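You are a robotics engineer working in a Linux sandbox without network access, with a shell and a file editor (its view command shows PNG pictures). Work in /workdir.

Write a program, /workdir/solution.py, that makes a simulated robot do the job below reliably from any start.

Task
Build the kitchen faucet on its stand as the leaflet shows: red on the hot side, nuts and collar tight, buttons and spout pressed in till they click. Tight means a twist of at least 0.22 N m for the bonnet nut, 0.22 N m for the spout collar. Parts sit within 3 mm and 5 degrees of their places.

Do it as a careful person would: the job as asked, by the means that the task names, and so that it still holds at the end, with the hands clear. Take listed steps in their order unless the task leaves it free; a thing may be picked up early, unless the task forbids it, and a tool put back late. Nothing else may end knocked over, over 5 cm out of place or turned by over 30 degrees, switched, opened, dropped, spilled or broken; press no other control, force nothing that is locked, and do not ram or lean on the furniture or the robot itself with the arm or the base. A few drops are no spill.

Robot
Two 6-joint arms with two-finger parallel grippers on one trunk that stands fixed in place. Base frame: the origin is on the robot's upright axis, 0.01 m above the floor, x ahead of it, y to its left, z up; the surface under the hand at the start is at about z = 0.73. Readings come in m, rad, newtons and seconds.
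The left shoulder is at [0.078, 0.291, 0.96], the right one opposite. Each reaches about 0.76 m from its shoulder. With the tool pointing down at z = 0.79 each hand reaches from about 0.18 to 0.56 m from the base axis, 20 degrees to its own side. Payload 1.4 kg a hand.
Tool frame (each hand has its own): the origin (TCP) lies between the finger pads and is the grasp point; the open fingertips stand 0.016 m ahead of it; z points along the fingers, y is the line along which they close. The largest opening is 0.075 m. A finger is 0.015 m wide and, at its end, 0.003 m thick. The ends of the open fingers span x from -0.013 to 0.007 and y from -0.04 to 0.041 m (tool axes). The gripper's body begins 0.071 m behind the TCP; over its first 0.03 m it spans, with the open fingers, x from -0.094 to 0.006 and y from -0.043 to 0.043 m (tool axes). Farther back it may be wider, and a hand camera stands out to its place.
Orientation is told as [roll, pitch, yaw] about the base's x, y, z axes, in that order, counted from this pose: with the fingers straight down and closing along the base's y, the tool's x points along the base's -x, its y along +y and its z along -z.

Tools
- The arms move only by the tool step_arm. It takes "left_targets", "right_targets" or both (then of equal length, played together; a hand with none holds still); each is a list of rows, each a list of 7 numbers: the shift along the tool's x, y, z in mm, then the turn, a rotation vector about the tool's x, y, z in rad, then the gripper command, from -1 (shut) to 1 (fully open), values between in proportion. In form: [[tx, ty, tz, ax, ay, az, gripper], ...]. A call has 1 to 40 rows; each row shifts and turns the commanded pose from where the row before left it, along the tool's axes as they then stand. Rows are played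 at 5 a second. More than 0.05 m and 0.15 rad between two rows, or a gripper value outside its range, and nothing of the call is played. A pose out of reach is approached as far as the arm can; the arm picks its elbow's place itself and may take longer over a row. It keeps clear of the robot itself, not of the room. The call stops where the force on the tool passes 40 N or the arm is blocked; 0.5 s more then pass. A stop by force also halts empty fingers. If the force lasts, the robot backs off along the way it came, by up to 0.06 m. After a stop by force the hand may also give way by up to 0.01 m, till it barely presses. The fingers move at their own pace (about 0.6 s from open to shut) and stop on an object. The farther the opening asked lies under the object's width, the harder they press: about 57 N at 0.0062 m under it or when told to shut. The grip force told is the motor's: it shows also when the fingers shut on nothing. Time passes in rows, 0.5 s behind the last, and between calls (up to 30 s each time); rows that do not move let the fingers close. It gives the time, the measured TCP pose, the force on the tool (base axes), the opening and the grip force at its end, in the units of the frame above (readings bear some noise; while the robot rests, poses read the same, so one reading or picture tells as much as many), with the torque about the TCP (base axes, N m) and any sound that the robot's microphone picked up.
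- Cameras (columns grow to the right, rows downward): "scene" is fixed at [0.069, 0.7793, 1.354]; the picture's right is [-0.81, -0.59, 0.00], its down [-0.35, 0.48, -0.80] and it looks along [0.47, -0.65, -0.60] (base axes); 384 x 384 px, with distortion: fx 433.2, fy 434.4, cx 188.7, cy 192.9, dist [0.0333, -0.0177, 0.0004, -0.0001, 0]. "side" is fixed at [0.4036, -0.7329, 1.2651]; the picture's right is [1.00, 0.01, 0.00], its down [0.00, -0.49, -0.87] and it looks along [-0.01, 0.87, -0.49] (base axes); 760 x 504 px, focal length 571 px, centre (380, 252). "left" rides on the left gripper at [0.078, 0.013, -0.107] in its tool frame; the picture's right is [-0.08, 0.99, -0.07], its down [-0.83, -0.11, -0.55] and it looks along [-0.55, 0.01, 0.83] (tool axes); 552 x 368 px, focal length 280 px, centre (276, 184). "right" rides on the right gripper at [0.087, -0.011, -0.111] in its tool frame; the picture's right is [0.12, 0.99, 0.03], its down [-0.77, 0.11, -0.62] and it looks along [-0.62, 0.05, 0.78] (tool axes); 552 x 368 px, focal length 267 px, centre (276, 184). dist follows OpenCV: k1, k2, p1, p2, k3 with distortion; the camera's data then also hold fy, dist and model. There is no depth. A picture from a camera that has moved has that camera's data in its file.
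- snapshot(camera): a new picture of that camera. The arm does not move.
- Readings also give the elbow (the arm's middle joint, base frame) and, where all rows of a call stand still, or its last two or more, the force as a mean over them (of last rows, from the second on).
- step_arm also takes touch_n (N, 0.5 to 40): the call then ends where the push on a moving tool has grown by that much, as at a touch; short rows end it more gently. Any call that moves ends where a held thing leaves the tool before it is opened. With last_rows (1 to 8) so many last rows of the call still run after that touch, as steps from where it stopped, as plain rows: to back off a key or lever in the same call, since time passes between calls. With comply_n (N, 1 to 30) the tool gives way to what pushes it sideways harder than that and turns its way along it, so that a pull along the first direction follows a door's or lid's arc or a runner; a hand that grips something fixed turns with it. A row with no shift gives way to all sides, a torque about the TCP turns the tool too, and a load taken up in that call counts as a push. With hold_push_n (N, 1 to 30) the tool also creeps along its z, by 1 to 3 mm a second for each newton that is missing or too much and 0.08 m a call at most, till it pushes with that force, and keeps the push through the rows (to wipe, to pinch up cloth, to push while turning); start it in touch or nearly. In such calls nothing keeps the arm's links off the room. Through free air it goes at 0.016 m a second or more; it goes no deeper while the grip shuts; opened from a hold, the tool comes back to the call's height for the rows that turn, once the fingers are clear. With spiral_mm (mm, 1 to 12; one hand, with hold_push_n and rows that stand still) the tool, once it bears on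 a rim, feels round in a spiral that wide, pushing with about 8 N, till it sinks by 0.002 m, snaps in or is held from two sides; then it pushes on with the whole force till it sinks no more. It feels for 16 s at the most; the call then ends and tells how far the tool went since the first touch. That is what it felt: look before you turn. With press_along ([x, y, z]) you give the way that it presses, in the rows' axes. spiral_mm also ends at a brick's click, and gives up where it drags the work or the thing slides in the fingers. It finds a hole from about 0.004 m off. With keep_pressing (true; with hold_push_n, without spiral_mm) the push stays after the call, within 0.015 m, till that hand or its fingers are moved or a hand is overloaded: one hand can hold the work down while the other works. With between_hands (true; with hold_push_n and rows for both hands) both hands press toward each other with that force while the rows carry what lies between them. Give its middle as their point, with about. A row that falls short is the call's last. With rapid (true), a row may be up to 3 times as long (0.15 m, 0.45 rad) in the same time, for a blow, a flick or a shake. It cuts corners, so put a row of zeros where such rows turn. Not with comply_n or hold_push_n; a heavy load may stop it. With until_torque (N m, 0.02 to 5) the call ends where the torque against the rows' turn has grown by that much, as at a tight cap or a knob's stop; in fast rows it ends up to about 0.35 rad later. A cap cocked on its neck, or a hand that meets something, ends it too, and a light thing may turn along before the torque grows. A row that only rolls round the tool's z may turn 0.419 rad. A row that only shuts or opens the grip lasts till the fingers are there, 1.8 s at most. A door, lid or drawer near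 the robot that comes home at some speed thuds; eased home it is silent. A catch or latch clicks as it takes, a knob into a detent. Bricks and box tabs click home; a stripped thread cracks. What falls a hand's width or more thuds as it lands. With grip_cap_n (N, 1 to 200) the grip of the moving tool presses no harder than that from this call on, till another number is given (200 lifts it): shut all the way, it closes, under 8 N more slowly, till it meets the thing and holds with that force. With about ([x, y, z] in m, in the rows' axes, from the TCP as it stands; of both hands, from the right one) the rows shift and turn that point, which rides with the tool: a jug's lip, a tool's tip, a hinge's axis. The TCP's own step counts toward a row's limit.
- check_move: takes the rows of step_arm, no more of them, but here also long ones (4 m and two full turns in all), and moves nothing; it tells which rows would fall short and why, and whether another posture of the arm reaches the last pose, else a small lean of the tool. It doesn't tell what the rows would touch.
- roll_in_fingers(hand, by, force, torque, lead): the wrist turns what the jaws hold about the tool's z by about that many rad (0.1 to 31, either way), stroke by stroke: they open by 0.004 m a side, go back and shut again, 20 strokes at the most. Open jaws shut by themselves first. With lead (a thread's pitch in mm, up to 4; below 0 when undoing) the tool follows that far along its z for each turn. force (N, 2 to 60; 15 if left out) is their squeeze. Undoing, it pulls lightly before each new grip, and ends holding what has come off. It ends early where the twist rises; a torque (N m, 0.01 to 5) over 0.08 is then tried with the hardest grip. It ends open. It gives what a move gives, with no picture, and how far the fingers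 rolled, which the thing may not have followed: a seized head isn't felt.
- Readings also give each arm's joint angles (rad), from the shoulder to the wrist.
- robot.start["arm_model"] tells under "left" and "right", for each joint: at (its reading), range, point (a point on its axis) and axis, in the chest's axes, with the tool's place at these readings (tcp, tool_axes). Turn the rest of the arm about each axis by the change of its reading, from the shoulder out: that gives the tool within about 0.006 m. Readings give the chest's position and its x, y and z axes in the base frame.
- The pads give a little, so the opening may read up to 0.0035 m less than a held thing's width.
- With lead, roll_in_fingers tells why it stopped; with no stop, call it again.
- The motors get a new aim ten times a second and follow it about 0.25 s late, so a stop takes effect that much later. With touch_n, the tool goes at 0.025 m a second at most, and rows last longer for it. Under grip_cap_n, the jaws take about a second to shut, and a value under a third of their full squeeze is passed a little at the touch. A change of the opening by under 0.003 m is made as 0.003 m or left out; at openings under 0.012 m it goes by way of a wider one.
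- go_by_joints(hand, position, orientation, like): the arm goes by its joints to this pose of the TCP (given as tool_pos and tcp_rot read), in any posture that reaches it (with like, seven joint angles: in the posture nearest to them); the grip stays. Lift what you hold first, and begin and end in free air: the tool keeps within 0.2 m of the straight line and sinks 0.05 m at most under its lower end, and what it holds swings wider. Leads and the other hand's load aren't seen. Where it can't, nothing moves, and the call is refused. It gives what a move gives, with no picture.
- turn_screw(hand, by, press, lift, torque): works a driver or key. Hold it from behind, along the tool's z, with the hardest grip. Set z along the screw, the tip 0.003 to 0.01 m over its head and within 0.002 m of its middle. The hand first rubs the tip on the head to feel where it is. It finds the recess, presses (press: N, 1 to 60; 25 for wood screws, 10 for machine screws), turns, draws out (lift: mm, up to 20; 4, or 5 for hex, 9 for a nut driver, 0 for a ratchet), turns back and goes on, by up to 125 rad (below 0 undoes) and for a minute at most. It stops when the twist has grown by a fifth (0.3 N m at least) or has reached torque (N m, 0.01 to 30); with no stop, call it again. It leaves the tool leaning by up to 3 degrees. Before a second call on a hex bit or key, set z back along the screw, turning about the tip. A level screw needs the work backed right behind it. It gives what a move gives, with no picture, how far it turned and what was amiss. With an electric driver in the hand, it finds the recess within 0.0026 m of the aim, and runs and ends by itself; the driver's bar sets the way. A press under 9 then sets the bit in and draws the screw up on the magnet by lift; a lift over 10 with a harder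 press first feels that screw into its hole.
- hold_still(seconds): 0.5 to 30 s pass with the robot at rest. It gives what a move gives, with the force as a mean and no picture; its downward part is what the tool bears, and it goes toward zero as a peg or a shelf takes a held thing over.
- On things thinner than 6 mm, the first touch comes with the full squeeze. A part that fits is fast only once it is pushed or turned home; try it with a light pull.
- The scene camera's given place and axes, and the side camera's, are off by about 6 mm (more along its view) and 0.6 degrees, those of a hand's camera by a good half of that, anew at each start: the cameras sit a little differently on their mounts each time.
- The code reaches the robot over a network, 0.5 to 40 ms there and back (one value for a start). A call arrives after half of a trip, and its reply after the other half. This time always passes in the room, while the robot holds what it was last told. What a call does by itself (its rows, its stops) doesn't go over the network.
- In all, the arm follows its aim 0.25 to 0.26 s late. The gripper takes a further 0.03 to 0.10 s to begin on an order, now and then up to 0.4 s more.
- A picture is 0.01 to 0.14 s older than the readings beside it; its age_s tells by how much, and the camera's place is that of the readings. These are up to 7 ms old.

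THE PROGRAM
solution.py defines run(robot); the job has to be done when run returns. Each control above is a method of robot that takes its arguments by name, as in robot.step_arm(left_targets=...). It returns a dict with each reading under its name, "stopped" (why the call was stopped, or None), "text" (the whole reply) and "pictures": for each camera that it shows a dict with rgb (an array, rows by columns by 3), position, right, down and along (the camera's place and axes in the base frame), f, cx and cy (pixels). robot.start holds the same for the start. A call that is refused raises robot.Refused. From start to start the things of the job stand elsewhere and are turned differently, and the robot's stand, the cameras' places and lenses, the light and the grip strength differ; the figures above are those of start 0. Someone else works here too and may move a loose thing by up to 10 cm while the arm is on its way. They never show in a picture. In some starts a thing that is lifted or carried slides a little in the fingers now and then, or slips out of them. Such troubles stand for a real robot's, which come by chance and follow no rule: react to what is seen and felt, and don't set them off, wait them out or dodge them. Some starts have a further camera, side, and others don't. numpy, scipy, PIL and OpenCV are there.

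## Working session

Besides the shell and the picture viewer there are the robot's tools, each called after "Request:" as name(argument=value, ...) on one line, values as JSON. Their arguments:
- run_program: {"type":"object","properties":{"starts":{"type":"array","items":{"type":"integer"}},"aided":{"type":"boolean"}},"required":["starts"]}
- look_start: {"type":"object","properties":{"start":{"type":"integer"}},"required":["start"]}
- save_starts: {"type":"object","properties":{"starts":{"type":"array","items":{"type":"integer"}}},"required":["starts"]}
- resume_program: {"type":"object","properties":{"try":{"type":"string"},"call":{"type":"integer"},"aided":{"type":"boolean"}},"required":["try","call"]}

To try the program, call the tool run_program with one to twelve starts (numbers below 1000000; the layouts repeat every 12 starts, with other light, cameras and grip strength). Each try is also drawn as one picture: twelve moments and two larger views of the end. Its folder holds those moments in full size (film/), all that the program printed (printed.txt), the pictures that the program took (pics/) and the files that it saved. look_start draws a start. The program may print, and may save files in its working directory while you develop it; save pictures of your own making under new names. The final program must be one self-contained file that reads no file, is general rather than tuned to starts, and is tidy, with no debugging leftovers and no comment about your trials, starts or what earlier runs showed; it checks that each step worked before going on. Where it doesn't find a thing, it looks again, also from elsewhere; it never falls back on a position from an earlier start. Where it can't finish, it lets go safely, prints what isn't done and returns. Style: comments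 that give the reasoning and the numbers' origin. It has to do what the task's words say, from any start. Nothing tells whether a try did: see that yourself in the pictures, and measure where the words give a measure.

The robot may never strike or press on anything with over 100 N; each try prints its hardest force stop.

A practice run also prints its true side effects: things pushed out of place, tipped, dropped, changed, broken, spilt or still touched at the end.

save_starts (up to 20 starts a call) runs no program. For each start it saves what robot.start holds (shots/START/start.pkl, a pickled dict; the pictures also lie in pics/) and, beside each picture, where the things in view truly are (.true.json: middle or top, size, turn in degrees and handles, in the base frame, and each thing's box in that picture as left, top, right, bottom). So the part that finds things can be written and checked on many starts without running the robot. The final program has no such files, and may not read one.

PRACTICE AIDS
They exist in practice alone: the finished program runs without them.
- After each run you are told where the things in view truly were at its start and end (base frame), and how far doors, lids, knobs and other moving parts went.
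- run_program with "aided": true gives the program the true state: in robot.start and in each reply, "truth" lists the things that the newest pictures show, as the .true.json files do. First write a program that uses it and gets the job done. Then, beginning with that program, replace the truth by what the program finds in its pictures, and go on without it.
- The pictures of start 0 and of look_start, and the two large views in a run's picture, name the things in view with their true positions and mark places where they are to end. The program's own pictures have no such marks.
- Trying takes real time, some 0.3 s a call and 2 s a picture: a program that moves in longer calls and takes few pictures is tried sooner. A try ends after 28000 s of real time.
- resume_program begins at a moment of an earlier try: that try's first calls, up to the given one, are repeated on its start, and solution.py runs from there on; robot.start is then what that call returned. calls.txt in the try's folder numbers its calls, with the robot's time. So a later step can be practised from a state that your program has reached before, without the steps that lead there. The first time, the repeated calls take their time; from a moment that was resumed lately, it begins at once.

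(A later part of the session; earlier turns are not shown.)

```bash
cd /workdir && cat src/60_find.py
```

```text
# ---------------------------------------------------------------------------------------------
# Finding the things on the table
# ---------------------------------------------------------------------------------------------

class Plan:
    """The table seen from above: views projected onto a level plane and averaged, which
    leaves sharp only what lies at that plane's height."""

    def __init__(self, views, low, high, known=(), cell=1.25 * MM):
        self.views, self.low, self.cell = views, np.array(low), cell
        self.pictures = [view.weighted(known) for view in views]
        self.edge_maps = {}
        self.shape = tuple(np.ceil((np.array(high) - low) / cell).astype(int))

    def spot(self, index):
        return self.low + np.array(index) * self.cell

    def spots_every(self, step):
        return self.spot(np.dstack(np.indices(self.shape))[::step, ::step])

    def mean(self, height, feature):
        """Near and steep views count most."""
        weights = np.zeros(self.shape + (1,), np.float32)
        total = weights * feature(np.zeros((8, 8, 3), np.float32))[0, 0]
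        for view, picture in zip(self.views, self.pictures):
            ahead = view.eye[:2] + 0.3 * view.pose[:2, 2] - self.low
            a, b = (np.clip((ahead + s) / self.cell, 0, self.shape).astype(int) for s in (-0.33, 0.33))
            if (b - a).min() < 8:
                continue
            K = np.array([[view.f, 0, view.centre[0]], [0, view.f, view.centre[1]], [0, 0, 1]])
            M = K @ view.pose[:3, :3].T @ np.c_[[0, self.cell, 0], [self.cell, 0, 0],
                                               np.r_[self.spot(a), height] - view.eye]
            flat = cv2.warpPerspective(picture, M, (b - a)[::-1].tolist(),
                                       flags=cv2.INTER_LINEAR | cv2.WARP_INVERSE_MAP)
            found = feature(np.ascontiguousarray(flat[..., :3])) * flat[..., 3:]
            total[a[0]:b[0], a[1]:b[1]] += found
            weights[a[0]:b[0], a[1]:b[1]] += flat[..., 3:]
        return total / (weights + 0.05), weights[..., 0]

    def edges(self, height):
        """Edges as vectors at twice their angle, so that light-dark and dark-light add up."""
        def doubled(tones):
            gx, gy = (cv2.Scharr(tones, -1, d, 1 - d, scale=1 / 32) for d in (0, 1))
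            v = cv2.merge([cv2.transform(c, np.ones((1, 3))) for c in (gx * gx - gy * gy, 2 * gx * gy)])
            size = np.sqrt(cv2.magnitude(*cv2.split(v)))[..., None]
            return v / (size * (size + 2 * EDGE_CONTRAST) + 1e-9)

        if height not in self.edge_maps:
            self.edge_maps[height] = self.mean(height, doubled)[0]
        return self.edge_maps[height]

    def match(self, height, points, angles):
        """How well an outline (points, and the angles of their normals) about each cell lies
        on edges. Straight grain averages out."""
        n = int(norm(points).max() / self.cell) + 3
        cells = np.stack(np.mgrid[-n:n + 1, -n:n + 1], axis=-1)
        near = np.exp(-norm(cells[:, :, None] - points / self.cell) ** 2)
        return sum(cv2.filter2D(self.edges(height)[..., k], -1, near @ wave(2 * angles) / near.sum())
                   for k, wave in enumerate((np.cos, np.sin)))

    def rings(self, height, radius):
        a = np.arange(90) * np.pi / 45
        return self.match(height, radius * np.c_[np.cos(a), np.sin(a)], a)

    def squares(self, height, half):
        along, sides = (v.ravel() for v in np.meshgrid(np.linspace(-1, 1, 30), np.arange(4) * np.pi / 2))
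        return np.max([self.match(height, half * np.c_[np.cos(a) - along * np.sin(a),
                                                       np.sin(a) + along * np.cos(a)], a)
                       for a in sides + np.radians(np.arange(0, 90, 7.5))[:, None]], axis=0)

    def patches(self, height, hue):
        """By how much a spot of a button's size has more of a hue than what is round it."""
        mean, weights = self.mean(height, lambda tones: (tones @ np.float32(hue))[..., None])
        spot, around = (cv2.GaussianBlur(mean[..., 0] * (weights + 0.05), (0, 0), r / self.cell)
                        / (cv2.GaussianBlur(weights, (0, 0), r / self.cell) + 1e-3)
                        for r in (4 * MM, 14 * MM))
        return (spot - around) * weights / (weights + 0.05)

    def summits(self, score, count):
        index = np.argwhere((score == ndimage.maximum_filter(score, 15)) & (score > 0.02))
        return self.spot(index[np.argsort(-score[tuple(index.T)])[:count]])

    def rows_of_three(self, score, pitch):
        """The middles and yaws, best first, of three summits in a row."""
        score, found = ndimage.maximum_filter(score, 7) + 0.2 * score, []
        yaws = np.radians(np.arange(-90, 90, 0.5))
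        ways = np.c_[-np.sin(yaws), np.cos(yaws)] * pitch
        for spot in self.summits(score, 12):
            three = [ndimage.map_coordinates(score, (spot + s * ways - self.low).T / self.cell,
                                             order=1) for s in (-1, 0, 1)]
            merit = np.min(three, axis=0) + np.mean(three, axis=0)
            found.append((merit.max(), spot, [yaws[merit.argmax()]]))
        return [each[1:] for each in sorted(found, key=lambda each: -each[0])]


TABLE_AREA = (-0.1, -1.0), (0.9, 1.0)  # all that the hands can reach, and a little more


def table_height(views):
    """The height at which the views agree best on the wood's grain."""
    def grain(tones):
        grey = tones[..., 1]
        return np.clip(grey - cv2.blur(grey, (7, 7)), -0.01, 0.01)[..., None]

    plan, heights = Plan(views, *TABLE_AREA, cell=2 * MM), TABLE + np.arange(-24, 25, 3) * MM
    sharp = []
    for height in heights:
        mean, weights = plan.mean(height, grain)
        sharp.append(np.average(mean[..., 0] ** 2, weights=weights ** 2))
    top = np.maximum(np.array(sharp) - np.sort(sharp)[-4], 0)
    return np.average(heights, weights=top)


# The circles (radius, height over the table; mm) by which each kind stands out from above.
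RINGS = {"stand": [(15, 70), (10, 70)], "plate": [(15.3, 24)], "nut": [(19.1, 18), (7.7, 18)],
         "collar": [(17.8, 26), (10.2, 26), (21.4, 18)], "lever": [(16.9, 16), (5.2, 16), (19, 9)],
         "bell": [(20.8, 33), (8.1, 33), (24.2, 29)], "strip": [(10.7, 9)]}
HUES = {"red": (1, -0.8, -0.2), "blue": (-0.8, -0.2, 1)}
# The turn after which a part looks the same; the others are round.
PERIODS = {"cartridge": np.pi, "lever": 2 * np.pi, "spout": 2 * np.pi, "plate": np.pi}
REST = 12  # mm, the height of the two rests under the plate
# The merit that a fit must have: between that of the thing itself and that of its look-alikes.
LEAST_MERIT = {"stand": 0.4, "plate": 0.53, "strip": 0.5, "nut": 0.52, "button": 0.45,
               "collar": 0.41, "lever": 0.39, "bell": 0.36, "spout": 0.32, "cartridge": 0.33}


def yaws_of(kind):
    """The turns to try; a fit finds its way from the nearest."""
    return np.arange(0, PERIODS.get(kind, 0.01), 0.2 if kind == "cartridge" else 0.1)


def has_colour(thing, views):
    """Whether its body has more of its hue than the wood round it."""
    more = [-1.0]
    for view in views:
        if view.shows(thing.point(0, 0, 9)[None])[0]:
            column, row = view.project(thing.point(0, 0, 9)).round().astype(int)
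            hue = view.tones @ np.float32(HUES[thing.colour])
            more.append(hue[row - 2:row + 3, column - 2:column + 3].mean() - np.median(hue))
    return max(more) > 0.1


class Scene:
    """What is known of the table and the things on it."""

    def __init__(self, arms, views):
        self.arms, self.views, self.things = arms, views, []
        self.size = 0.97  # kits come some percent smaller than the measured one
        self.rays = matched_rays(views)
        calibrate(arms, views, self.rays)
        self.table = table_height(views)
        # The shelf and the arms' feet, as wide as check_move finds them.
        robot = Shape().box(-150, 177, -447, 447, 795, 872)
        for arm in arms:
            robot.turned([(74, 860), (74, 1050)], *arm.foot[:2] / MM)
        self.robot, self.tall_things = robot.solids, []
        self.stand = self.bare = None
        self.wanted = Counter([("strip", None)] + [step[:2] for step in STEPS])
        self.last_seen, self.failed_tools = {}, []
        self.find_stand()

    def guesses(self, plan, kind, colour=None):
        """Spots that look like the thing from above, each with the yaws worth trying."""
        mm = MM * self.size
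        if colour:
            score = plan.patches(self.table + (9 if kind == "button" else 20) * mm, HUES[colour])
        elif kind == "spout":  # by the block that it stands in
            score = plan.squares(self.table + 26 * mm, 30 * mm)
        else:
            each = [plan.rings(self.table + h * mm, r * mm) for r, h in RINGS[kind]]
            score = (np.mean(each, axis=0) + np.min(each, axis=0)) / 2
        if kind in ("stand", "plate"):
            return plan.rows_of_three(score, PITCH * mm)[:2]
        if kind == "strip":
            return [((a + b) / 2, [-np.arctan2(*(a - b))])
                    for a, b in combinations(plan.summits(score, 8), 2)
                    if abs(norm(a - b) - 60 * mm) < 5 * mm]
        return [(spot, yaws_of(kind)) for spot in plan.summits(score, 3 if kind == "spout" else 7)]

    def best_views(self, thing, views, count):
        """The nearest views that show most of a thing."""
        near = sorted([view for view in views if view.shows(thing.marks).any()],
                      key=lambda view: norm(view.eye - thing.place))[:2 * count]
        worth = [len(seen) / seen.most / norm(view.eye - thing.place) ** 2
                 for view in near for seen in [Sighting(thing, view, self.things)]]
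        return [near[k] for k in np.argsort(worth)[::-1][:count] if worth[k] > 0.3 * max(worth)]

    def find_stand(self):
        """The views still disagree by millimetres, so each judges by itself. The stand's long
        edges then make the calibration good enough for the small things."""
        tried = []
        for (spot, yaws), size in product(self.guesses(Plan(self.views, *TABLE_AREA), "stand"),
                                          (0.94, 0.97, 1.0)):
            stand = Thing("stand", pose([*spot, self.table], UP * yaws[0]), size)
            merits = [fit(copy(stand), [view], spread(3, 3, 0.3, 0.7))
                      for view in self.best_views(stand, self.views, 6)]
            tried.append((np.mean(merits + [0]), stand))
        self.stand = max(tried, key=FIRST)[1]
        self.things, self.size = [self.stand], self.stand.size
        self.adjust(seek=(5, 3, 2))
        views = self.best_views(self.stand, self.views, 6)
        dbg('  stand', [round(t[0], 2) for t in tried], merit_of([Sighting(self.stand, view) for view in views]))
        if merit_of([Sighting(self.stand, view) for view in views]) < LEAST_MERIT["stand"]:
            raise Trouble("the stand is not to be seen")

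    def find(self, views, area=TABLE_AREA, also=()):
        """Adds the missing things that the views show to the known ones; also holds further
        ways in which one may stand. Returns the places worth another look: near misses, then
        blind spots."""
        plan, groups, tried = Plan(views, *area, self.things), [also] if also else [], []
        for kind, colour in self.missing:
            height = self.table + (kind == "plate") * REST * MM * self.size
            groups += [[Thing(kind, pose([*spot, height], UP * yaw), self.size, colour)
                        for yaw in yaws] for spot, yaws in self.guesses(plan, kind, colour)]
        for group in groups:
            kind, best = group[0].kind, self.best_views(group[0], views, 5)
            under = self.support(group[0])
            thing = max(group, key=lambda t: merit_of([Sighting(t, v, under) for v in best[:3]], 2))
            doubt = spread(3 if kind == "cartridge" else 1.5, 0.8, 0.05 + (kind == "spout"), 4)
            merit = fit_loose(thing, best, doubt, self.things + under)
            if not thing.colour or has_colour(thing, best):
                tried.append((merit / LEAST_MERIT[kind], thing))
        tried.sort(key=lambda each: -each[0] * LEAST_MERIT[each[1].kind])
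        for merit, thing in tried:
            if merit > 1 and thing.name in self.missing and self.has_room(thing):
                dbg('  found', thing, f'{merit:.2f}', thing.place * 1000)
                self.things.append(thing)
        near_misses = [thing.place[:2] for merit, thing in tried
                       if merit > 0.75 and thing.name in self.missing and self.has_room(thing)]
        spots = plan.spots_every(16).reshape(-1, 2)
        seen = ndimage.uniform_filter(plan.mean(self.table, np.sign)[1], 32)[::16, ::16].ravel()
        reach = cdist(spots, [arm.foot[:2] for arm in self.arms]).min(axis=1)
        in_reach = (reach < 0.72) & ((spots[:, 0] > 0.19) | (np.abs(spots[:, 1]) > 0.48))
        order = np.argsort(seen + 2 * norm(spots - self.stand.place[:2]) ** 2)
        return near_misses + list(spots[order][in_reach[order]])

    def hot_side(self):
        """Reads the stand's labels by their colour and turns its frame so that they lie in
        front (-x). Returns the side (+1 or -1 along y) of the red one."""
        patch = np.array(list(product(range(37, 56), range(80, 124), [SLAB]))) * MM * self.size
        inks = {}  # by how much the letters' red, green and blue are brighter than the stand
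        for x, y in product((-1, 1), repeat=2):
            points, found = apply(self.stand.pose, patch * [x, y, 1]), []
            for view in self.best_views(self.stand, self.views, 10):
                shown = view.shows(points) & ~np.any(
                    [thing.hides(points + UP * MM, view.eye, 0) for thing in self.things], axis=0)
                if shown.mean() > 0.9:
                    column, row = view.project(points[shown]).round().astype(int).T
                    tones = view.tones[row, column]
                    letters = tones.sum(axis=1) >= np.percentile(tones.sum(axis=1), 80)
                    found.append(tones[letters].mean(axis=0) - tones[~letters].mean(axis=0))
            inks[x, y] = np.median(found or [np.zeros(3)], axis=0)
        front = max((-1, 1), key=lambda x: (inks[x, -1] + inks[x, 1]).sum())
        hot = max((1, -1), key=lambda y: inks[front, y] @ [1, 0, -1])
        dbg('labels', front, hot, [(v * 100).round() for v in inks.values()])
        self.stand.pose = self.stand.pose @ spin(2, np.pi * (front > 0))
        return -front * hot

    def find_bare_spots(self):
        """Spots on the table, each with its distance from all that is neither wood nor a known
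        thing. Shadows change the wood's brightness, but hardly its hue."""
        plan = Plan(self.views, *TABLE_AREA, self.things, cell=4 * MM)
        tones, weights = plan.mean(self.table, lambda tones: tones)
        hues = np.diff(tones) * ((weights + 0.05) / (weights + 1e-6))[..., None]
        wood = (norm(hues - np.median(hues[weights > 1], axis=0)) < 0.06) & (weights > 0.2)
        points = np.dstack([plan.spots_every(1), np.full(plan.shape, self.table + 0.012)])
        for thing in self.things:
            if thing.kind != "plate":  # which hides its rests
                wood |= thing.distance(points) < 0.015
        # A floor may have the same hue. What lies between the things, or near them, is table.
        between = Solid([thing.place + s * UP for thing in self.things for s in (-1, 1)])
        room = ndimage.distance_transform_edt(ndimage.median_filter(wood, 3)) * plan.cell
        room *= between.distance(points) < 0.02
        self.wood = wood  # dbg(
        self.bare = np.dstack([points[..., :2], room])[::4, ::4].reshape(-1, 3)

    def support(self, thing):
        """The block or rest, if any, that a thing has under it on the table."""
        kind, height = dict(spout="block", plate="rest").get(thing.kind), thing.place[2] - self.table
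        return [Thing(kind, lifted(thing.pose, -height), thing.size)] if kind and height < 0.02 else []

    @property
    def missing(self):
        known = self.things + [arm.load for arm in self.arms if arm.load]
        return list(self.wanted - Counter(thing.name for thing in known))

    def lose(self, thing):
        if thing in self.things:
            self.things.remove(thing)
        self.last_seen[thing.name] = thing

    @property
    def headroom(self):
        """The height of the tallest thing whose place is not known."""
        return max([SHAPES[kind].skin[:, 2].max() for kind, _ in self.missing], default=0.0)

    def has_room(self, thing):
        core = np.array([thing.point(0, 0, z) for z in (5, 15)])
        return all(other.distance(core).min() > 4 * MM for other in self.things
                   if {thing.kind, other.kind} != {"block", "spout"})

    def clearance(self, points, but=None, far=0.03):
        """How far points (in the last but one axis) keep from the things and the robot."""
        least = np.min([solid.distance(points) for solid in self.robot + self.tall_things], axis=0)
        middle = points.reshape(-1, 3).mean(axis=0)
        within = norm(points - middle).max() + far
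        lost = [self.last_seen[name] for name in self.missing if name in self.last_seen]
        for thing in self.things + lost:
            if thing is not but and norm(thing.place - middle) < within + thing.shape.radius:
                least = np.minimum(least, thing.distance(points, far))
        return least.min(axis=-1)

    def find_tall_things(self):
        """Whatever else stands high on the table, such as the leaflet, is only to be kept clear
        of: its hull is taken from the spots where matched sight lines meet."""
        self.tall_things = []
        first, ray_a, second, ray_b = self.rays
        poses = np.array([view.pose for view in self.views])
        a = np.einsum("nij,nj->ni", poses[first, :3, :3], ray_a)
        b = np.einsum("nij,nj->ni", poses[second, :3, :3], ray_b)
        between, across = poses[second, :3, 3] - poses[first, :3, 3], np.cross(a, b)
        depth = (np.cross(between, b) * across).sum(axis=1) / norm(across) ** 2
        spots = poses[first, :3, 3] + a * depth[:, None]
        spots = spots[(norm(across) > 0.15) & (np.abs((between * unit(across)).sum(axis=1)) < MM)
                      & (depth > 0.15) & (spots[:, 2] > self.table + 0.015)]
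        spots = spots[self.clearance(spots[:, None]) > 0.015]
        near = cdist(spots, spots)
        dense = (near < 0.03).sum(axis=1) > 6
        count, label = connected_components(near[dense][:, dense] < 0.05)
        for group in (spots[dense][label == k] for k in range(count)):
            if len(group) > 30 and norm(np.ptp(group, axis=0)) > 0.05:
                self.tall_things.append(Solid(np.r_[group, group * [1, 1, 0] + UP * self.table]))

    def adjust(self, seek=(), reaches=(2, 1.5, 1, 1)):
        """Refines the arms' calibration, the table's height, the kit's size and the things'
        places together: all things stand upright on one level table and are of one size.

        seek: for the first rounds, how far (mm) to search for each thing in each view."""
        for thing in self.things:
            height = self.table + (thing.kind == "plate") * REST * MM * self.size
            thing.pose = pose([*thing.place[:2], height], UP * yaw_of(thing.pose))
        adjustment = Adjustment(self.arms, self.views,
                                [0.02, 0.03] + [0.02, 0.02, 0.1] * len(self.things))
        first, count = adjustment.first, len(adjustment.doubt)
        for turn, (far, reach) in enumerate([(far, 2) for far in seek] + [(0, r) for r in reaches]):
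            if turn <= len(seek):
                seen = [(k, n, Sighting(thing, view, self.things))
                        for k, view in enumerate(self.views) for n, thing in enumerate(self.things)
                        if norm(thing.place - view.eye) < 0.6 and thing.kind not in ("spout", "strip", "block")]
            H, g = adjustment.meeting(self.rays, 0.7)
            for k, n, sighting in seen:
                thing = sighting.thing = self.things[n]
                if len(sighting) < (100 if far else 15):
                    continue
                if far:
                    step = search([sighting], spread(far, far / 3, 0.1, far / 10))
                    sighting.thing = thing.at(moved(thing.pose, step))
                dH, dg = sighting.equations(reach)
                dg += dH[:, :6] @ gap(thing.pose, sighting.thing.pose)
                link = np.zeros((7, count))
                link[:6] = -carried(thing.place - sighting.view.eye) @ adjustment.link(k)
                link[[2, 6, 0, 1, 5], first + np.r_[0, 1, 2 + 3 * n + np.arange(3)]] = 1
                H, g = H + link.T @ dH @ link, g + link.T @ dg
            step = adjustment.step(H, g)
            self.table, self.size = self.table + step[0], self.size * (1 + step[1])
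            for thing, (x, y, yaw) in zip(self.things, step[2:].reshape(-1, 3)):
                thing.pose = moved(thing.pose, [x, y, step[0], 0, 0, yaw])
                thing.size = self.size
```

```bash
cd /workdir && cat src/70_plan.py src/75_move.py
```

```text
# ---------------------------------------------------------------------------------------------
# Choosing grips and ways
# ---------------------------------------------------------------------------------------------

@cache
def hand_skin(arm, width):
    """Points on the fingers (opened by so many mm), the gripper, the wrist and the camera,
    which is a cube of 21 mm on a stick."""
    wrist = Shape().turned([(32, -100), (32, -200)], x=-44).solids[0].points
    cube = apply(arm.mount, np.array(list(product((-12, 12), repeat=3))) * MM)
    spacings = np.r_[np.repeat([3, 8, 14, 16], 2), 20, 12] * MM
    return np.vstack([skin_of(*each) for each in zip(hand_solids(width * MM) + [wrist, cube], spacings)]
                     + [np.linspace(arm.mount[:3, 3], arm.mount[:3, 3] * UP, 8)])


THREADED = ("nut", "collar")


class Grip:
    """The tool's pose in a part's frame (given in mm and degrees) and the part's width there.

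    The hand tilts about the line along which it closes, which leaves the pads upright and
    lengthens the reach. The fingertips' lowest edge comes to lie at the given height."""

    def __init__(self, part, width, height, yaw, tilt, x=0.0, y=0.0, cost=0.0):
        self.tilt, self.width = np.radians(tilt), width * MM * part.size
        self.tool = spin(2, np.radians(yaw)) @ spin(1, -self.tilt) @ FINGERS_DOWN
        tip = apply(self.tool, np.array([(1.5, 0, 16), (6.6, 0, 16), (-3.5, 0, 16)]) * MM)
        if part.kind == "spout":  # taken high over the table, so with the pads' middle
            tip = 0.3 * tip[:1]
        self.tool[:3, 3] = np.array([x, y, height]) * MM * part.size - [*tip[0, :2], tip[:, 2].min()]
        self.cost = cost
        # The way (tool axes) on which the open hand comes and goes; the spout's arc is overhead.
        self.away = -UP if part.kind == "spout" else self.tool[2, :3]

    def backed(self, tool, distance):
        return tool @ pose(self.away * distance)


def grips_for(part, fine):
    tilts, yaws = range(-10, 60, 5), range(0, 360, 15)
    if part.kind == "plate":  # off its middle, its weight twists the grip
        across = [Grip(part, 58, 2.5, 90, tilt, y=y, cost=(y / 40) ** 2)
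                  for tilt in range(-20, 50, 5) for y in range(-110, 111, 10)]
        # With one finger in an end hole the hand can tilt outward, and reaches much farther.
        return across + [Grip(part, 16, 0, yaw, tilt, y=121, cost=3) for tilt in tilts
                         for yaw in (0, 180) if not fine]
    if part.kind == "cartridge":  # by the neck, which stays out of the valve body
        return [Grip(part, 14.4, 29, yaw, tilt) for tilt in tilts for yaw in yaws[:12]]
    if part.kind == "lever":  # by the hub, with no finger on the handle
        tips = np.vstack([skin_of(corners, MM) for corners in hand_solids(38 * MM)[:2]])
        grips = [Grip(part, 38, 1.5, yaw, tilt) for tilt in tilts for yaw in yaws]
        return [grip for grip in grips
                if part.shape.solids[2].distance(apply(grip.tool, tips)).min() > 3 * fine * MM]
    if part.kind == "spout":  # by the riser or the arc, whose far side only serves to turn it
        return [Grip(part, 19.4, z, yaw, tilt, cost=0.5) for z in (50, 65, 85, 105)
                for tilt in range(20, 66, 5) for yaw in yaws] + \
               [Grip(part, 19.4, 113 + 55 * np.sin(a), yaw, tilt, x=55 * np.cos(a) - 55,
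                     cost=a + 12 * (a > 1))
                for a in (0.1, 0.4, 0.7, 1.6, 2.3) for tilt in range(-20, 70, 5) for yaw in (0, 180)]
    width, heights = {"nut": (38.2, [3, 7]), "collar": (42.8, [4, 9]), "button": (21.8, [1]),
                      "bell": (49, [19, 11])}[part.kind]
    # At a tilt of 15 degrees the wrist stands right over the part and can turn it far.
    return [Grip(part, width, z, 0, tilt, cost=0.3 * k + (part.kind in THREADED) * (tilt / 15 - 1) ** 2)
            for tilt in tilts for k, z in enumerate(heights)]


def lifted(T, height):
    return pose(UP * height) @ T


def strain(arm, tools):
    """A cost of tool poses that grows toward the joints' ends, and is endless beyond."""
    q = inverse(arm.base, tools)
    slack = arm.slack(q)
    cost = (np.maximum(0.25 - slack, 0) / 0.2) ** 2 + 0.1 * q[..., 5] ** 2 + 0.5 * q[..., 4] ** 2
    cost += (np.maximum(0.8 - bend_of(q), 0) / 0.2) ** 2  # a stretched arm moves coarsely
    return np.where(slack > 0.04, cost, np.inf)


def crowding(scene, arm, part, tool, away, opening):
    """A cost for want of room round a hand that comes to a pose against the direction away."""
    skin = hand_skin(arm, opening)
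    tips, back = skin[skin[:, 2] >= -0.045], skin[skin[:, 2] < -0.045]
    room = min(scene.clearance(apply(tool, tips), part), apply(tool, back)[:, 2].min() - scene.table)
    for distance in (0, 0.02, 0.04):
        if room > -MM:
            room = min(room, scene.clearance(apply(tool, back + distance * away), part) - 4 * MM)
    return (max(8 * MM - room, 0) / (3 * MM)) ** 2 if room > -MM else np.inf


def best_turn(scene, arm, part, at, grip, rise, exact=True, limit=np.inf):
    """Of the tool poses that have a part at a pose in a grip: (cost, tool, opening) of the best.

    The hand must be able to rise from there, and should have room with its fingers open.
    Unless exact, the part may be turned about its axis."""
    @cache
    def own_cost(opening):
        skin = hand_skin(arm, opening)
        room = part.at(inv(grip.tool)).distance(skin)
        behind = room[skin[:, 2] < -0.045].min()
        return (max(9 * MM - behind, 0) / (3 * MM)) ** 2 if room.min() > 2 * MM else np.inf

    period = PERIODS.get(part.kind) if exact or part.kind == "plate" else None
    turns = wrap(np.arange(0, 2 * np.pi - 0.01, period or np.pi / 12))
    tools = at @ spin(2, turns) @ grip.tool
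    costs = np.maximum(strain(arm, tools), strain(arm, lifted(tools, rise)))
    costs += (part.kind == "spout") * turns ** 2
    for failed in scene.failed_tools:  # another try should be a different one
        costs += 3 * np.exp(-norm(norm((tools - failed)[:, :3] * [3, 3, 3, 30])) ** 2)
    foot = (inv(grip.tool @ arm.mount) @ [0, 0, -0.015, 1])[1:3]  # must be in the picture
    costs += (max(abs(foot[0] / foot[1]) - 0.45, 0) / 0.1) ** 2
    best, others = (np.inf, None, None), [thing for thing in scene.things if thing is not part]
    for k, (spare, cost) in product(np.argsort(costs), ((20, 0), (12, 0.5), (7, 1.5))):
        cost, opening = cost + costs[k], min(round(grip.width / MM + spare), 75)
        if cost < limit:
            cost += own_cost(opening)
        if cost < limit:
            cost += crowding(scene, arm, part, tools[k], grip.away, opening)
        if cost < limit:
            marks, eye = part.at(tools[k] @ inv(grip.tool)).marks, (tools[k] @ arm.mount)[:3, 3]
            cost += 20 * np.any([thing.hides(marks, eye, -MM) for thing in others], axis=0).mean() ** 3
        if cost < limit:
            best, limit = (cost, tools[k], opening * MM), cost
    return best


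def plan_carry(scene, part, start, goal, rise, fine=True, exact=False, limit=40):
    """The best way to take a part at one pose and have it at another in the same grip, as
    (cost, arm, grip). For fine work the camera has to look steeply down."""
    best = (np.inf, None, None)
    for grip in sorted(grips_for(part, fine), key=lambda grip: grip.cost + abs(grip.tilt)):
        for arm in scene.arms:
            cost = grip.cost + (grip.tilt / (0.4 if fine else 1.0)) ** 4
            for at, up, same, weight in ((goal, rise, fine or exact, 1 + fine),
                                         (start, draw_out(scene, part), True, 1)):
                if cost < limit and at is not None:
                    cost += weight * best_turn(scene, arm, part, at, grip, up, same,
                                               (limit - cost) / weight)[0]
            if cost < limit:
                best, limit = (cost, arm, grip), cost
    return best


def ease_of(scene, part, at, limit=40):
    """The cost of just taking a part at a pose."""
    return plan_carry(scene, part, at, None, 0, False, limit=limit)[0]


def plan_slide(scene, part, limit):
    """The best way to slide a part, with the shut fingertips on its top, to where it can be
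    taken: (cost, arm, tool pose, shift)."""
    best, top = (np.inf, None, None, None), part.shape.skin[:, 2].max() / MM
    tools = np.array([part.pose @ Grip(part, 0, top, yaw, tilt).tool
                      for yaw in range(0, 360, 15) for tilt in range(-10, 60, 5)])

    def hand_cost(arm, tool):
        cost = float(strain(arm, tool))
        return cost + crowding(scene, arm, part, tool, tool[2, :3], 0) if cost < limit else np.inf

    hands = sorted([(hand_cost(arm, tool) + tool[2, 2] + 1, arm, tool) for arm in scene.arms
                    for tool in tools[np.isfinite(strain(arm, tools))]], key=FIRST)[:30]
    body = apply(part.pose, part.shape.skin * part.size)
    for length, angle in product((0.015, 0.025, 0.04), np.arange(12) * np.pi / 6):
        shift = length * np.array([np.cos(angle), np.sin(angle), 0])
        room = scene.clearance(body + np.linspace(0, 1, 5)[:, None, None] * shift, part)
        if not hands or room[1:].min() < min(room[0], 3 * MM):
            continue
        cost, arm, tool = min([((cost + hand_cost(arm, pose(shift) @ tool)) / 4 + 40 * length, arm, tool)
                               for cost, arm, tool in hands], key=FIRST)
        if cost < limit:
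            cost += ease_of(scene, part, pose(shift) @ part.pose, limit - cost)
        if cost < limit:
            best, limit = (cost, arm, tool, shift), cost
    return best


def draw_out(scene, part):
    """How far straight up a part comes free; the spout stands deep in its block."""
    return 0.045 if part.kind == "spout" and part.place[2] < scene.table + 0.02 else 0.02


def free_places(scene, part, arms, count):
    """Poses on bare wood, best first, where these arms can take a part with ease."""
    if part.kind == "plate":  # too long for that: across two of the valve bodies
        return [scene.stand.pose @ pose(np.array([0, y, RIM]) * MM * part.size) for y in (50, -50)]
    spots = np.c_[scene.bare[:, :2], np.full(len(scene.bare), scene.table)]
    room = np.minimum(scene.bare[:, 2], scene.clearance(spots[:, None] + 0.008 * UP, part, 0.12)) \
        - norm(part.shape.skin[:, :2]).max()
    costs = (np.maximum(0.06 - room, 0) / 0.02) ** 2 + 2 * norm(spots - part.place) \
        + sum(((norm(spots[:, :2] - arm.foot[:2]) - 0.36) / 0.11) ** 4 for arm in arms)
    costs[(room < 0.01) | (scene.clearance(spots[:, None] + 0.12 * UP, far=0.12) < 0.11)] = np.inf
    places = []
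    while len(places) < count and np.isfinite(costs.min()):
        places.append(pose(spots[costs.argmin()]))
        costs[norm(spots - spots[costs.argmin()]) < 0.06] = np.inf
    return places


# ---------------------------------------------------------------------------------------------
# Moving through free air, and looking
# ---------------------------------------------------------------------------------------------

FOREARM = np.array(list(product(np.linspace(0, 275, 7), (-35, 35), (0, 90)))) * MM
BERTH = 0.028  # m that a travelling arm keeps from things, since it trails and cuts corners


def thinned(points, spacing):
    return points[np.unique((points / spacing).round(), axis=0, return_index=True)[1]]


def room_along(scene, arm, path):
    """The clearance of the arm and its load at each posture."""
    hand = thinned(hand_skin(arm, round(max(arm.width, (arm.jaws + 1) * OPENING / 2) / MM)), 0.015)
    if arm.load:
        hand = np.r_[hand, apply(arm.hold, thinned(arm.load.shape.skin, 0.01) * arm.load.size)]
    frames = chain(arm.base, path)
    points = np.concatenate([skin @ F[:, :3, :3].transpose(0, 2, 1) + F[:, None, :3, 3]
                             for F, skin in ((frames[2], FOREARM), (frames[6], hand))], axis=1)
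    floor = scene.table + scene.headroom
    return np.minimum(scene.clearance(points), points[..., 2].min(axis=1) - floor)


def raised(arm, q, height):
    """A posture with the hand that much higher: straight up as far as the arm can, and on
    from there with the shoulder."""
    heights = np.linspace(height, 0, 9)
    above = inverse(arm.base, np.array([lifted(forward(arm.base, q), h) for h in heights]))
    k = np.argmax(np.r_[arm.slack(above[:-1]) > 0.04, True])
    return above[k] + np.eye(6)[1] * (height - heights[k]) / jacobian(arm.base, above[k])[2, 1]


def travel(scene, arm, goal):
    """Goes to a posture by the shortest way that keeps clear, rising or drawing in on it."""
    for other in scene.arms:
        if other is not arm and goal is not arm.parking and norm(other.q - other.parking) > 0.2:
            travel(scene, other, other.parking)
    if not arm.aim_known:
        arm.fix_aim()
    ends, arm.trim = (arm.q, goal), np.zeros(6)
    stops = []
    for q in ends:
        drawn_in = np.r_[q[0], arm.parking[1:4], q[4:]]
        stops += [q] + [raised(arm, q, h) for h in (0.03, 0.07, 0.12, 0.2)] + [drawn_in]
        stops += [(stops[-3] + drawn_in) / 2, drawn_in - [0, 0.1, 0.45, -0.4, 0, 0]]
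    last = len(stops) // 2

    @cache
    def leg(a, b):
        count = int(3 * arm.rows(np.linspace(stops[a], stops[b], 4)).sum()) + 2
        return np.linspace(stops[a], stops[b], count)[1:] if a != b else np.zeros((0, 6))

    @cache
    def spare(a, b):
        """Close to its ends a way need only gain clearance."""
        if a == b:
            return 0.0
        tips = forward(arm.base, leg(a, b))[:, :3, 3]
        need = np.min([room - 2 * MM + 0.15 * np.maximum(norm(tips - tip) - 0.04, 0)
                       for room, tip in zip(end_rooms, end_tips)], axis=0)
        return min((room_along(scene, arm, leg(a, b)) - np.minimum(need, BERTH)).min(),
                   arm.slack(leg(a, b)).min() - min(arm.slack(ends[0]), 0), 0.0)

    end_rooms = room_along(scene, arm, np.array(ends))
    end_tips = forward(arm.base, np.array(ends))[:, :3, 3]
    ways = [((0, a), (a, b), (b, last)) for a in range(last) for b in range(last, len(stops))]
    # Someone may have moved a thing into the way, so a long one should lie high.
    low = forward(arm.base, np.array(stops))[:, 2, 3] < scene.table + 0.095
    low = 12 * low * (norm(np.diff(end_tips[:, :2], axis=0)) > 0.06)
    ways.sort(key=lambda way: sum(len(leg(a, b)) + 6 * (a != b) for a, b in way)
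              + low[list(way[1])].sum())
    for short in (0, 4 * MM, 10 * MM):
        for way in ways:
            if all(spare(*way[k]) >= -short for k in (0, 2, 1)):
                dbg('   travel', arm.side, way, short, end_rooms * 1000)
                return arm.follow(*[leg(a, b) for a, b in way if a != b])
    raise Trouble(f"there is no clear way for the {arm.side} arm")


def viewpoints(scene, spot, count, slope):
    """(arm, posture) pairs from which empty hands see a spot from different sides, at about so
    many degrees from straight down."""
    found = []
    sides, slopes, rolls, stretches = (v.ravel() for v in np.meshgrid(
        np.arange(12) * np.pi / 6, np.radians(slope + np.array([-15, 0, 15])), np.arange(16) * np.pi / 8, (1, 1.25, 1.6)))
    # The spot is put 15 degrees above the picture's middle and 17 aside, clear of the fingers.
    cameras = spin(2, sides) @ spin(1, slopes + np.pi) @ spin(2, rolls)
    cameras[:, :3, 3] = spot - cameras[:, :3, 2] * 0.23 * stretches[:, None]
    eyes, cameras = cameras[:, :3, 3], cameras @ spin(1, 0.3) @ spin(0, -0.26)
    hidden = {tuple(eye): any(thing.hides(spot + 0.06 * unit(eye - spot)[None], eye, 5 * MM)[0]
                              for thing in scene.things) for eye in np.unique(eyes, axis=0)}
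    arms = [arm for arm in scene.arms if not arm.load]
    postures = np.array([inverse(arm.base, cameras @ inv(arm.mount)) for arm in arms])
    costs = np.array([strain(arm, cameras @ inv(arm.mount)) + 0.3 * np.nan_to_num(norm(q - arm.q))
                      for arm, q in zip(arms, postures)])
    costs += 2 * stretches + 8 * (slopes - np.radians(slope)) ** 2
    costs += [5 * hidden[tuple(eye)] for eye in eyes]
    while len(found) < count and np.isfinite(costs.min()):
        a, k = np.unravel_index(costs.argmin(), costs.shape)
        costs[a, k] = np.inf
        if room_along(scene, arms[a], postures[a, k:k + 1])[0] > BERTH:
            found.append((arms[a], postures[a, k]))
            costs += 6 * np.exp(-(norm(unit(eyes - spot) - unit(eyes[k] - spot)) / 0.4) ** 2)
            costs[a] -= 0.5
    return sorted(found, key=lambda each: (each[0].side, each[1][5]))


def look_at(scene, spot, count, slope):
    views = []
    for arm, posture in viewpoints(scene, spot, count, slope):
        with suppress(Trouble):
            travel(scene, arm, posture)
            if arm.width > 0.02:
                arm.set_grip(4 * MM)
            views.append(arm.look())
    return views


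def seek_out(scene, views, area, rounds, also=()):
    """Adds views of an area to the list till the missing things are found there."""
    visited = [(9, 9)]
    for left in range(rounds, -1, -1):
        spots = scene.find(views, area, also) if views else [np.mean(area, axis=0)]
        spots = [spot for spot in spots if norm(np.array(visited) - spot).min() > 0.06]
        if not (scene.missing and left and spots):
            return
        dbg('SEARCH', scene.missing, spots[0] * 1000)
        visited.append(spots[0])
        new = look_at(scene, np.r_[spots[0], scene.table + 0.02], 3, slope=28)
        with suppress(Trouble):  # without common marks the readings have to do
            register(scene.arms, scene.views, new)
        views += new


# Tool poses for the first sweep, as (reach, height, tilt, yaw, roll): above all that stands on
# the table, and as unlike each other as can be, which is what calibration needs.
SWEEP = [(0.29, 0.96, -0.15, 0.0, 0.2), (0.43, 1.0, 0.3, 1.3, 0.0), (0.33, 0.98, 0.25, -0.3, -0.25),
         (0.43, 1.0, 0.2, -1.3, 0.1), (0.29, 0.96, -0.1, 0.5, -0.1), (0.45, 1.0, 0.3, 0.0, 0.15)]


def sweep(arms, first):
    """Each hand in turn takes pictures all over its side of the table."""
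    def go(arm, q):
        arm.follow(np.linspace(arm.q, q, 12)[1:])

    views = []
    for arm in arms:
        arm.fix_aim()
    go(arms[0], arms[0].parking)
    for arm in arms[::-1]:
        own = []
        for k, bearing in enumerate(np.linspace(-0.75, 1.7, 15) * np.sign(arm.parking[0])):
            reach, height, tilt, yaw, roll = SWEEP[(first + k) % len(SWEEP)]
            arm.set_grip(OPENING if k < 3 else 4 * MM, wait=False)  # shut fingers hide less
            go(arm, inverse(arm.base, pose(arm.foot * [1, 1, 0], UP * bearing)
                            @ pose([reach, 0, height], [0, -tilt, 0]) @ spin(0, roll)
                            @ spin(2, yaw) @ FINGERS_DOWN))
            own.append(arm.look())
        go(arm, arm.parking)
        find_mount(arm, own[:3])
        views += own
    for view in views:
        view.place_camera()
    return views
```

```bash
cd /workdir && cat src/80_hand.py src/90_job.py
```

```text
# ---------------------------------------------------------------------------------------------
# Taking parts and fitting them
# ---------------------------------------------------------------------------------------------

def gauge(sideways, height, lean, yaw):
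    """Takes a miss (shift, turn) to shares of the mm and degrees that are allowed."""
    return inv(np.sqrt(spread(sideways, height, lean, yaw)))


def within(gauge, miss):
    return np.abs(gauge @ miss).max() < 1


def steer(arm, point, miss, gauge):
    """Nudges those joints that promise to leave least of a miss at a point; each joint that
    moves adds its scatter."""
    J, miss, options = gauge @ jacobian(arm.base, arm.q, point), gauge @ miss, []
    for used in list(product((0, 1), repeat=6))[1:]:
        A = J * used
        change = np.linalg.solve(A.T @ A + np.eye(6) / 0.1 ** 2, A.T @ miss)
        scatter = norm(A.T) * (0.7 * SCATTER + 0.1 * np.abs(change))
        options.append((norm(np.r_[A @ change - miss, scatter]), change))
    arm.nudge(min(options, key=FIRST)[1])


def settle(arm, goal, gauge, tries=8):
    """Corrects by the readings until the tool is at a pose."""
    for _ in range(tries):
        miss = gap(arm.tool, goal)
        if within(gauge, miss):
            break
        steer(arm, goal[:3, 3], miss, gauge)


def slipping(tool, part, shift, turn, roll):
    """The covariance of a held part's pose: between the pads it can only slide and swivel
    (by so many mm and degrees), or roll about its own axis."""
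    x, y, z = tool[:3, :3].T
    modes = np.array([np.r_[x * shift * MM, 0, 0, 0], np.r_[z * shift * MM, 0, 0, 0],
                      carried(part.place - tool[:3, 3]) @ np.r_[0, 0, 0, y * np.radians(turn)],
                      np.r_[0, 0, 0, part.pose[:3, 2] * np.radians(roll)]])
    droop = 0.3 + 12 * abs((part.place - tool[:3, 3]) @ y)  # a part held by its end
    return modes.T @ modes + spread(0.4, 1.5 * droop, droop, droop)


def sight_loose(scene, arm, part, doubt):
    """Looks at a part on the table and puts it where it is seen."""
    view, seen = arm.look(), part.at(pose(part.place, UP * yaw_of(part.pose)))
    others = [thing for thing in scene.things if thing is not part]
    merit = fit_loose(seen, [view], spread(doubt, 2, 0.3 + (part.kind == "spout"), doubt), others)
    dbg('  loose', part, f'{merit:.2f}', gap(part.pose, seen.pose) * 1000); note(view, seen)
    if merit < 0.85 * LEAST_MERIT[part.kind]:
        scene.lose(part)
        raise Trouble(f"the {part} is not where it was")
    change, part.pose = gap(part.pose, seen.pose), seen.pose
    if abs(change[5]) > 0.4:
        raise Trouble(f"the {part} is turned another way")


def sight_held(arm, view, others):
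    """Finds the held part in a view, where it was in the fingers or where it has slid to."""
    part = arm.load
    part.pose = view.tool @ arm.hold
    slid = part.at(part.pose)
    merit = fit(part, [view], slipping(view.tool, part, 0.7, 0.4, 1.5), others)
    merit_slid = fit(slid, [view], slipping(view.tool, slid, 3, 4, 5), others)
    if merit_slid > merit + 0.06:
        dbg('  SLID', f'{merit:.2f} {merit_slid:.2f}', gap(part.pose, slid.pose) * 1000)
        merit, part.pose, arm.hold = merit_slid, slid.pose, inv(view.tool) @ slid.pose
    return merit


def sight_grip(arm, others=()):
    """Finds out how the load really lies in the fingers."""
    view, part = arm.look(), arm.load
    part.pose = view.tool @ arm.hold
    merit = fit(part, [view], slipping(view.tool, part, 1.2, 0.7, 5), others)
    dbg('  held', f'{merit:.2f}', gap(arm.hold, inv(view.tool) @ part.pose) * 1000); note(view, part)
    arm.hold = inv(view.tool) @ part.pose


def grasp(scene, arm, part, grip):
    """Shuts the fingers on a part where it stands."""
    tool, opening = best_turn(scene, arm, part, part.pose, grip, draw_out(scene, part))[1:]
    planned = inv(grip.tool)
    part.pose, arm.grip = tool @ planned, grip

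    def short_by(distance):
        return grip.backed(part.pose @ grip.tool, distance)

    scene.failed_tools.append(tool)  # until it has worked
    arm.set_grip(opening, wait=False)
    travel(scene, arm, backed(arm, inverse(arm.base, tool), 0.045))
    sight_loose(scene, arm, part, 4)
    arm.follow(arm.line(short_by(0.025)))
    settle(arm, short_by(0.025), gauge(2.5, 8, 2, 2), 4)
    arm.follow(arm.line(short_by(3 * MM)))
    for _ in range(4):
        settle(arm, short_by(0), gauge(1.5, 1.5, 1.5, 1.5), 5)
        sight_loose(scene, arm, part, 2)
        miss = gap(arm.tool, short_by(0))
        dbg('  pick miss', miss * 1000)
        if within(gauge(2, 2, 2, 4), miss):
            break
    if not within(gauge(5, 5, 5, 10), miss):
        raise Trouble(f"the hand does not get to the {part}")
    hold = inv(arm.tool) @ part.pose
    scene.things.remove(part)
    arm.set_grip(0, grip_cap_n=200)
    dbg('  width', arm.width, grip.width)
    if abs(arm.width - grip.width) > 5 * MM:
        raise Trouble(f"the fingers shut to {arm.width / MM:.0f} mm on the {part}")
    # The pads centre the part and set it square to themselves.
    arm.hold = moved(planned, gap(planned, hold) * [1, 0, 1, 0, 1, 0])
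    arm.load, arm.load_width = part, arm.width
    scene.failed_tools.pop()


def pick_up(scene, arm, part, grip):
    grasp(scene, arm, part, grip)
    arm.follow(arm.line(lifted(arm.tool, draw_out(scene, part))), pace=0.3)
    sight_grip(arm)


def hover(scene, arm, goal, rise, exact):
    """Carries the load to so far over a pose; returns the tool's pose down there."""
    tool = best_turn(scene, arm, arm.load, goal, arm.grip, rise, exact)[1]
    if tool is not None:
        tool = tool @ inv(arm.grip.tool) @ inv(arm.hold)
    if tool is None or arm.slack(inverse(arm.base, lifted(tool, rise))) < -0.05:
        raise Trouble(f"the {arm.side} hand cannot bring the {arm.load} there")
    travel(scene, arm, inverse(arm.base, lifted(tool, rise)))
    return tool


def set_down(scene, arm, goal):
    """Lowers the load to a place, and 5 mm more, by which the heights may be off."""
    part, tool = arm.load, hover(scene, arm, goal, 0.03, False)
    arm.follow(arm.line(lifted(tool, 10 * MM)), pace=0.5)
    settle(arm, lifted(tool, 10 * MM), gauge(3, 6, 1.5, 1.5), 4)
    arm.follow(arm.line(lifted(arm.tool, tool[2, 3] - arm.tool[2, 3] - 5 * MM)), pace=0.1)
    there = arm.tool @ arm.hold
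    part.pose = pose([*there[:2, 3], goal[2, 3]], UP * yaw_of(there))
    let_go(arm)
    scene.things.append(part)


def backed(arm, q, distance):
    """A posture with the open hand that far back on its way to a grip."""
    if arm.grip and arm.grip.away[2] == -1:
        back = inverse(arm.base, arm.grip.backed(forward(arm.base, q), distance))
        if arm.slack(back) > 0:
            return back
    return raised(arm, q, distance)


def let_go(arm):
    """Opens the fingers and draws them away."""
    arm.load = None
    arm.relax()
    arm.set_grip(arm.width + 0.014)
    arm.follow([backed(arm, arm.q, far) for far in np.linspace(0, 0.04, 5)[1:]], pace=0.5)


def slide(scene, arm, part, tool, shift):
    """Presses the shut fingertips on a part and draws it over the table."""
    to_tool = tool[:3, 3] - part.place

    def over(height):
        return pose(part.place + to_tool - tool[:3, 3] + UP * height) @ tool

    arm.grip = None
    arm.set_grip(0, wait=False)
    travel(scene, arm, raised(arm, inverse(arm.base, tool), 0.035))
    for doubt in (4, 2, 2):
        sight_loose(scene, arm, part, doubt)
        if doubt > 2:
            arm.follow(arm.line(over(7 * MM)))
        settle(arm, over(4 * MM), gauge(1.5, 3, 3, 3), 4)
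    goal = over(-2 * MM)
    press = arm.effort(arm.q, -UP * 4)
    arm.follow(arm.line(goal), pace=0.1, lead=press)
    arm.follow(arm.line(pose(shift) @ goal), pace=0.08, lead=press + arm.effort(arm.q, 2 * unit(shift)))
    slid = (arm.tool - goal)[:3, 3] * [1, 1, 0]
    arm.follow([raised(arm, arm.q, height) for height in (0.01, 0.02, 0.03)], pace=0.5)
    part.pose = pose(slid) @ part.pose
    dbg('SLIDE', shift * 1000, slid * 1000)
    sight_loose(scene, arm, part, 5)


def swivel(scene, arm, spout, grip, turn):
    """Turns the spout where it stands."""
    grasp(scene, arm, spout, grip)
    upright = pose((arm.tool @ arm.hold)[:3, 3])
    arm.follow([q for q in inverse(arm.base, upright @ spin(2, np.linspace(0, turn, 9)[1:])
                                   @ inv(upright) @ arm.tool) if arm.slack(q) > -0.1], pace=0.4)
    spout.pose = pose(spout.place, UP * yaw_of(arm.tool @ arm.hold))
    scene.things.append(spout)
    let_go(arm)

# ---------------------------------------------------------------------------------------------
# The job
# ---------------------------------------------------------------------------------------------

# The leaflet's steps as (kind, colour, side), with +1 for the hot side.
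STEPS = [("plate", None, 0), ("cartridge", "red", 1), ("cartridge", "blue", -1),
         ("nut", None, 1), ("nut", None, -1), ("collar", None, 0),
         ("bell", None, 1), ("bell", None, -1), ("lever", None, 1), ("lever", None, -1),
         ("button", "red", 1), ("button", "blue", -1), ("spout", None, 0)]
# A fit or a plan that has nothing to go on ends in one of the latter two.
FAILURES = (Trouble, ValueError, IndexError)
MOST_FAILURES = 8  # at one step


def survey(arms):
    """Calibrates the arms and finds the things; each one found improves the calibration."""
    try:
        scene = Scene(arms, sweep(arms, 0))
    except Trouble as trouble:
        print(f"Looking again, since {trouble}.")
        scene = Scene(arms, sweep(arms, 3))
    for _ in range(2):
        scene.find(scene.views)
        scene.adjust()
    scene.find_tall_things()
    seek_out(scene, scene.views, TABLE_AREA, 6)
    del scene.wanted["strip", None]  # only wanted as a look-alike of the parts
    scene.things += [under for thing in scene.things for under in scene.support(thing)]
    scene.find_tall_things()
    scene.find_bare_spots()
    return scene


def locate(seat):
    """The part for a seat. One that got lost is sought where it was last, then everywhere."""
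    scene, views = seat.scene, []
    lost = scene.last_seen.get(seat.name)
    if lost and seat.name in scene.missing:
        seek_out(scene, views, lost.place[:2] + [[-0.18], [0.18]], 3, seat.ways_to_stand(lost))
    if seat.name in scene.missing:
        seek_out(scene, views, TABLE_AREA, 8)
    parts = [thing for thing in scene.things if thing.name == seat.name]
    if not parts:
        raise Trouble(f"the {seat.name[0]} is not to be found")
    return max(parts, key=lambda part: (seat.bears(part),
                                        seat.side * scene.stand.local(part.place)[1]))


AWKWARD = 5  # the cost from which on it may pay to move a part before it is fitted


def make_way(scene, cost_now, limit):
    """Turns the spout in its block if that brings some cost under a limit."""
    best = (limit, None)
    for spout in [thing for thing in scene.things if thing.kind == "spout"]:
        stands = spout.pose
        for turn in np.radians([45, -45, 70, -70]):
            spout.pose = goal = stands @ spin(2, turn)
            then = cost_now(best[0])
            spout.pose = stands
            if then < best[0]:
                cost, arm, grip = plan_carry(scene, spout, stands, goal, 0, False, True)
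                best = min(best, (then + cost / 4, arm, spout, grip, turn), key=FIRST)
    if best[1]:
        dbg('MAKE WAY', round(best[0], 1), best[1].side, round(np.degrees(best[3].tilt)), np.degrees(best[4]))
        swivel(scene, *best[1:])
    return bool(best[1])


def set_free(scene, part):
    """Makes room round a part that is hard to take. False if there is no need or no way."""
    cost = min(ease_of(scene, part, part.pose), 40)
    if cost < AWKWARD + 2:
        return False
    if make_way(scene, lambda limit: ease_of(scene, part, part.pose, limit), cost - 4):
        return True
    if part.kind in ("cartridge", "plate"):  # the one would topple, the other leave its rest
        return False
    cost, arm, tool, shift = plan_slide(scene, part, cost - 4)
    if arm:
        dbg('FREE', round(cost, 1), arm.side, round(np.degrees(np.arccos(-tool[2, 2]))), shift * 1000, bend_of(inverse(arm.base, tool)).round(2))
        slide(scene, arm, part, tool, shift)
    return bool(arm)


def relay(seat, part, cost):
    """Moves a part to a place from which either hand can fit it at less than that cost."""
    scene = seat.scene
    nearest = [min(scene.arms, key=lambda arm: norm(arm.foot - place))
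               for place in (part.place, seat.pose[:3, 3])]
    for place in free_places(scene, part, nearest, 3):
        first, arm, grip = plan_carry(scene, part, part.pose, place, 0.03, False)
        if arm:
            there = best_turn(scene, arm, part, place, grip, 0.03, False)[1] @ inv(grip.tool)
            second = plan_carry(scene, part, there, seat.pose, seat.rise)[0]
            if first + second < cost - 2.5:
                dbg('RELAY', place[:2, 3] * 1000, arm.side, round(np.degrees(grip.tilt)), round(first, 1), round(second, 1))
                pick_up(scene, arm, part, grip)
                set_down(scene, arm, place)
                return True
    return False


def take(seat):
    """Gets the seat's part into a hand, on or over the seat. Returns the arm, or nothing if
    the part was only brought nearer."""
    scene, fine = seat.scene, seat.name[0] != "spout"  # the spout is turned once it stands
    for arm in scene.arms:
        if arm.load:
            sight_grip(arm)
            break
    else:
        part = seat.part = locate(seat)
        rise, fine = (0.01, True) if seat.bears(part) else (seat.rise, fine)

        def plan(limit):
            return plan_carry(scene, part, part.pose, seat.pose, rise, fine, limit=limit)

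        cost, arm, grip = plan(60)
        dbg('PART', part, round(cost, 1), arm and (arm.side, round(np.degrees(grip.tilt))))
        if cost > AWKWARD and part.kind == "spout":
            if make_way(scene, lambda limit: plan(limit)[0], min(cost, 40) - 4):
                return None
        elif cost > AWKWARD and not seat.bears(part):
            if set_free(scene, part) or relay(seat, part, cost):
                return None
        if not arm:
            raise Trouble(f"no hand can take the {part} where it is")
        if seat.bears(part):
            grasp(scene, arm, part, grip)
            return arm
        pick_up(scene, arm, part, grip)
    hover(scene, arm, seat.pose, seat.rise, fine)
    return arm


def recover(seat, keep_hold):
    """After a failed step: draws the hands clear and notes if the part's place is unknown.
    A part that is not to be kept in the hand is set down."""
    scene = seat.scene
    for arm in scene.arms:
        if arm.load and arm.width > 2 * MM:
            arm.follow([raised(arm, arm.q, seat.rise * t) for t in (0.25, 0.5, 0.75, 1)], pace=0.4)
            if keep_hold and arm.holds:
                return
            for place in free_places(scene, arm.load, [arm], 1):
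                set_down(scene, arm, place)
        elif norm(arm.q - arm.parking) > 0.2:
            let_go(arm)
    if seat.part and seat.part not in scene.things:
        scene.lose(seat.part)


def install(seat):
    scene, failures = seat.scene, 0
    for _ in range(12):
        try:
            arm = take(seat)
            if arm:
                Fitting(seat, arm).finish()
            if arm and seat.is_filled():
                scene.things.remove(seat.part)
                scene.wanted[seat.name] -= 1
                scene.stand.shape = scene.stand.carrying(seat.part.at(seat.pose)).shape
                return
        except FAILURES as trouble:
            failures += 1
            dbg('TROUBLE', trouble if isinstance(trouble, Trouble) else traceback.format_exc())
            if failures == MOST_FAILURES:
                raise
            with suppress(*FAILURES):
                recover(seat, keep_hold=failures % 2 or seat.name[0] == "spout")
    raise Trouble("it does not go home")


def run(robot):
    arms, seat, done = [Arm(robot, side) for side in ("left", "right")], None, 0
    try:
        scene = survey(arms)
        hot = scene.hot_side()
        for kind, colour, side in STEPS:
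            seat = Seat(scene, kind, colour, side * hot)
            dbg(keep(scene, n=done, hot=hot))
            install(seat)
            done += 1
    except FAILURES as trouble:
        left = ", ".join(f"{colour or ''} {kind}".strip() for kind, colour, _ in STEPS[done:])
        print(f"Stopped, since {trouble}. Not fitted: {left}.")
        if seat:
            with suppress(*FAILURES):
                recover(seat, keep_hold=False)
    else:
        print("The faucet is built.")
    for arm in arms if seat else ():
        with suppress(*FAILURES):
            travel(scene, arm, arm.parking)
```

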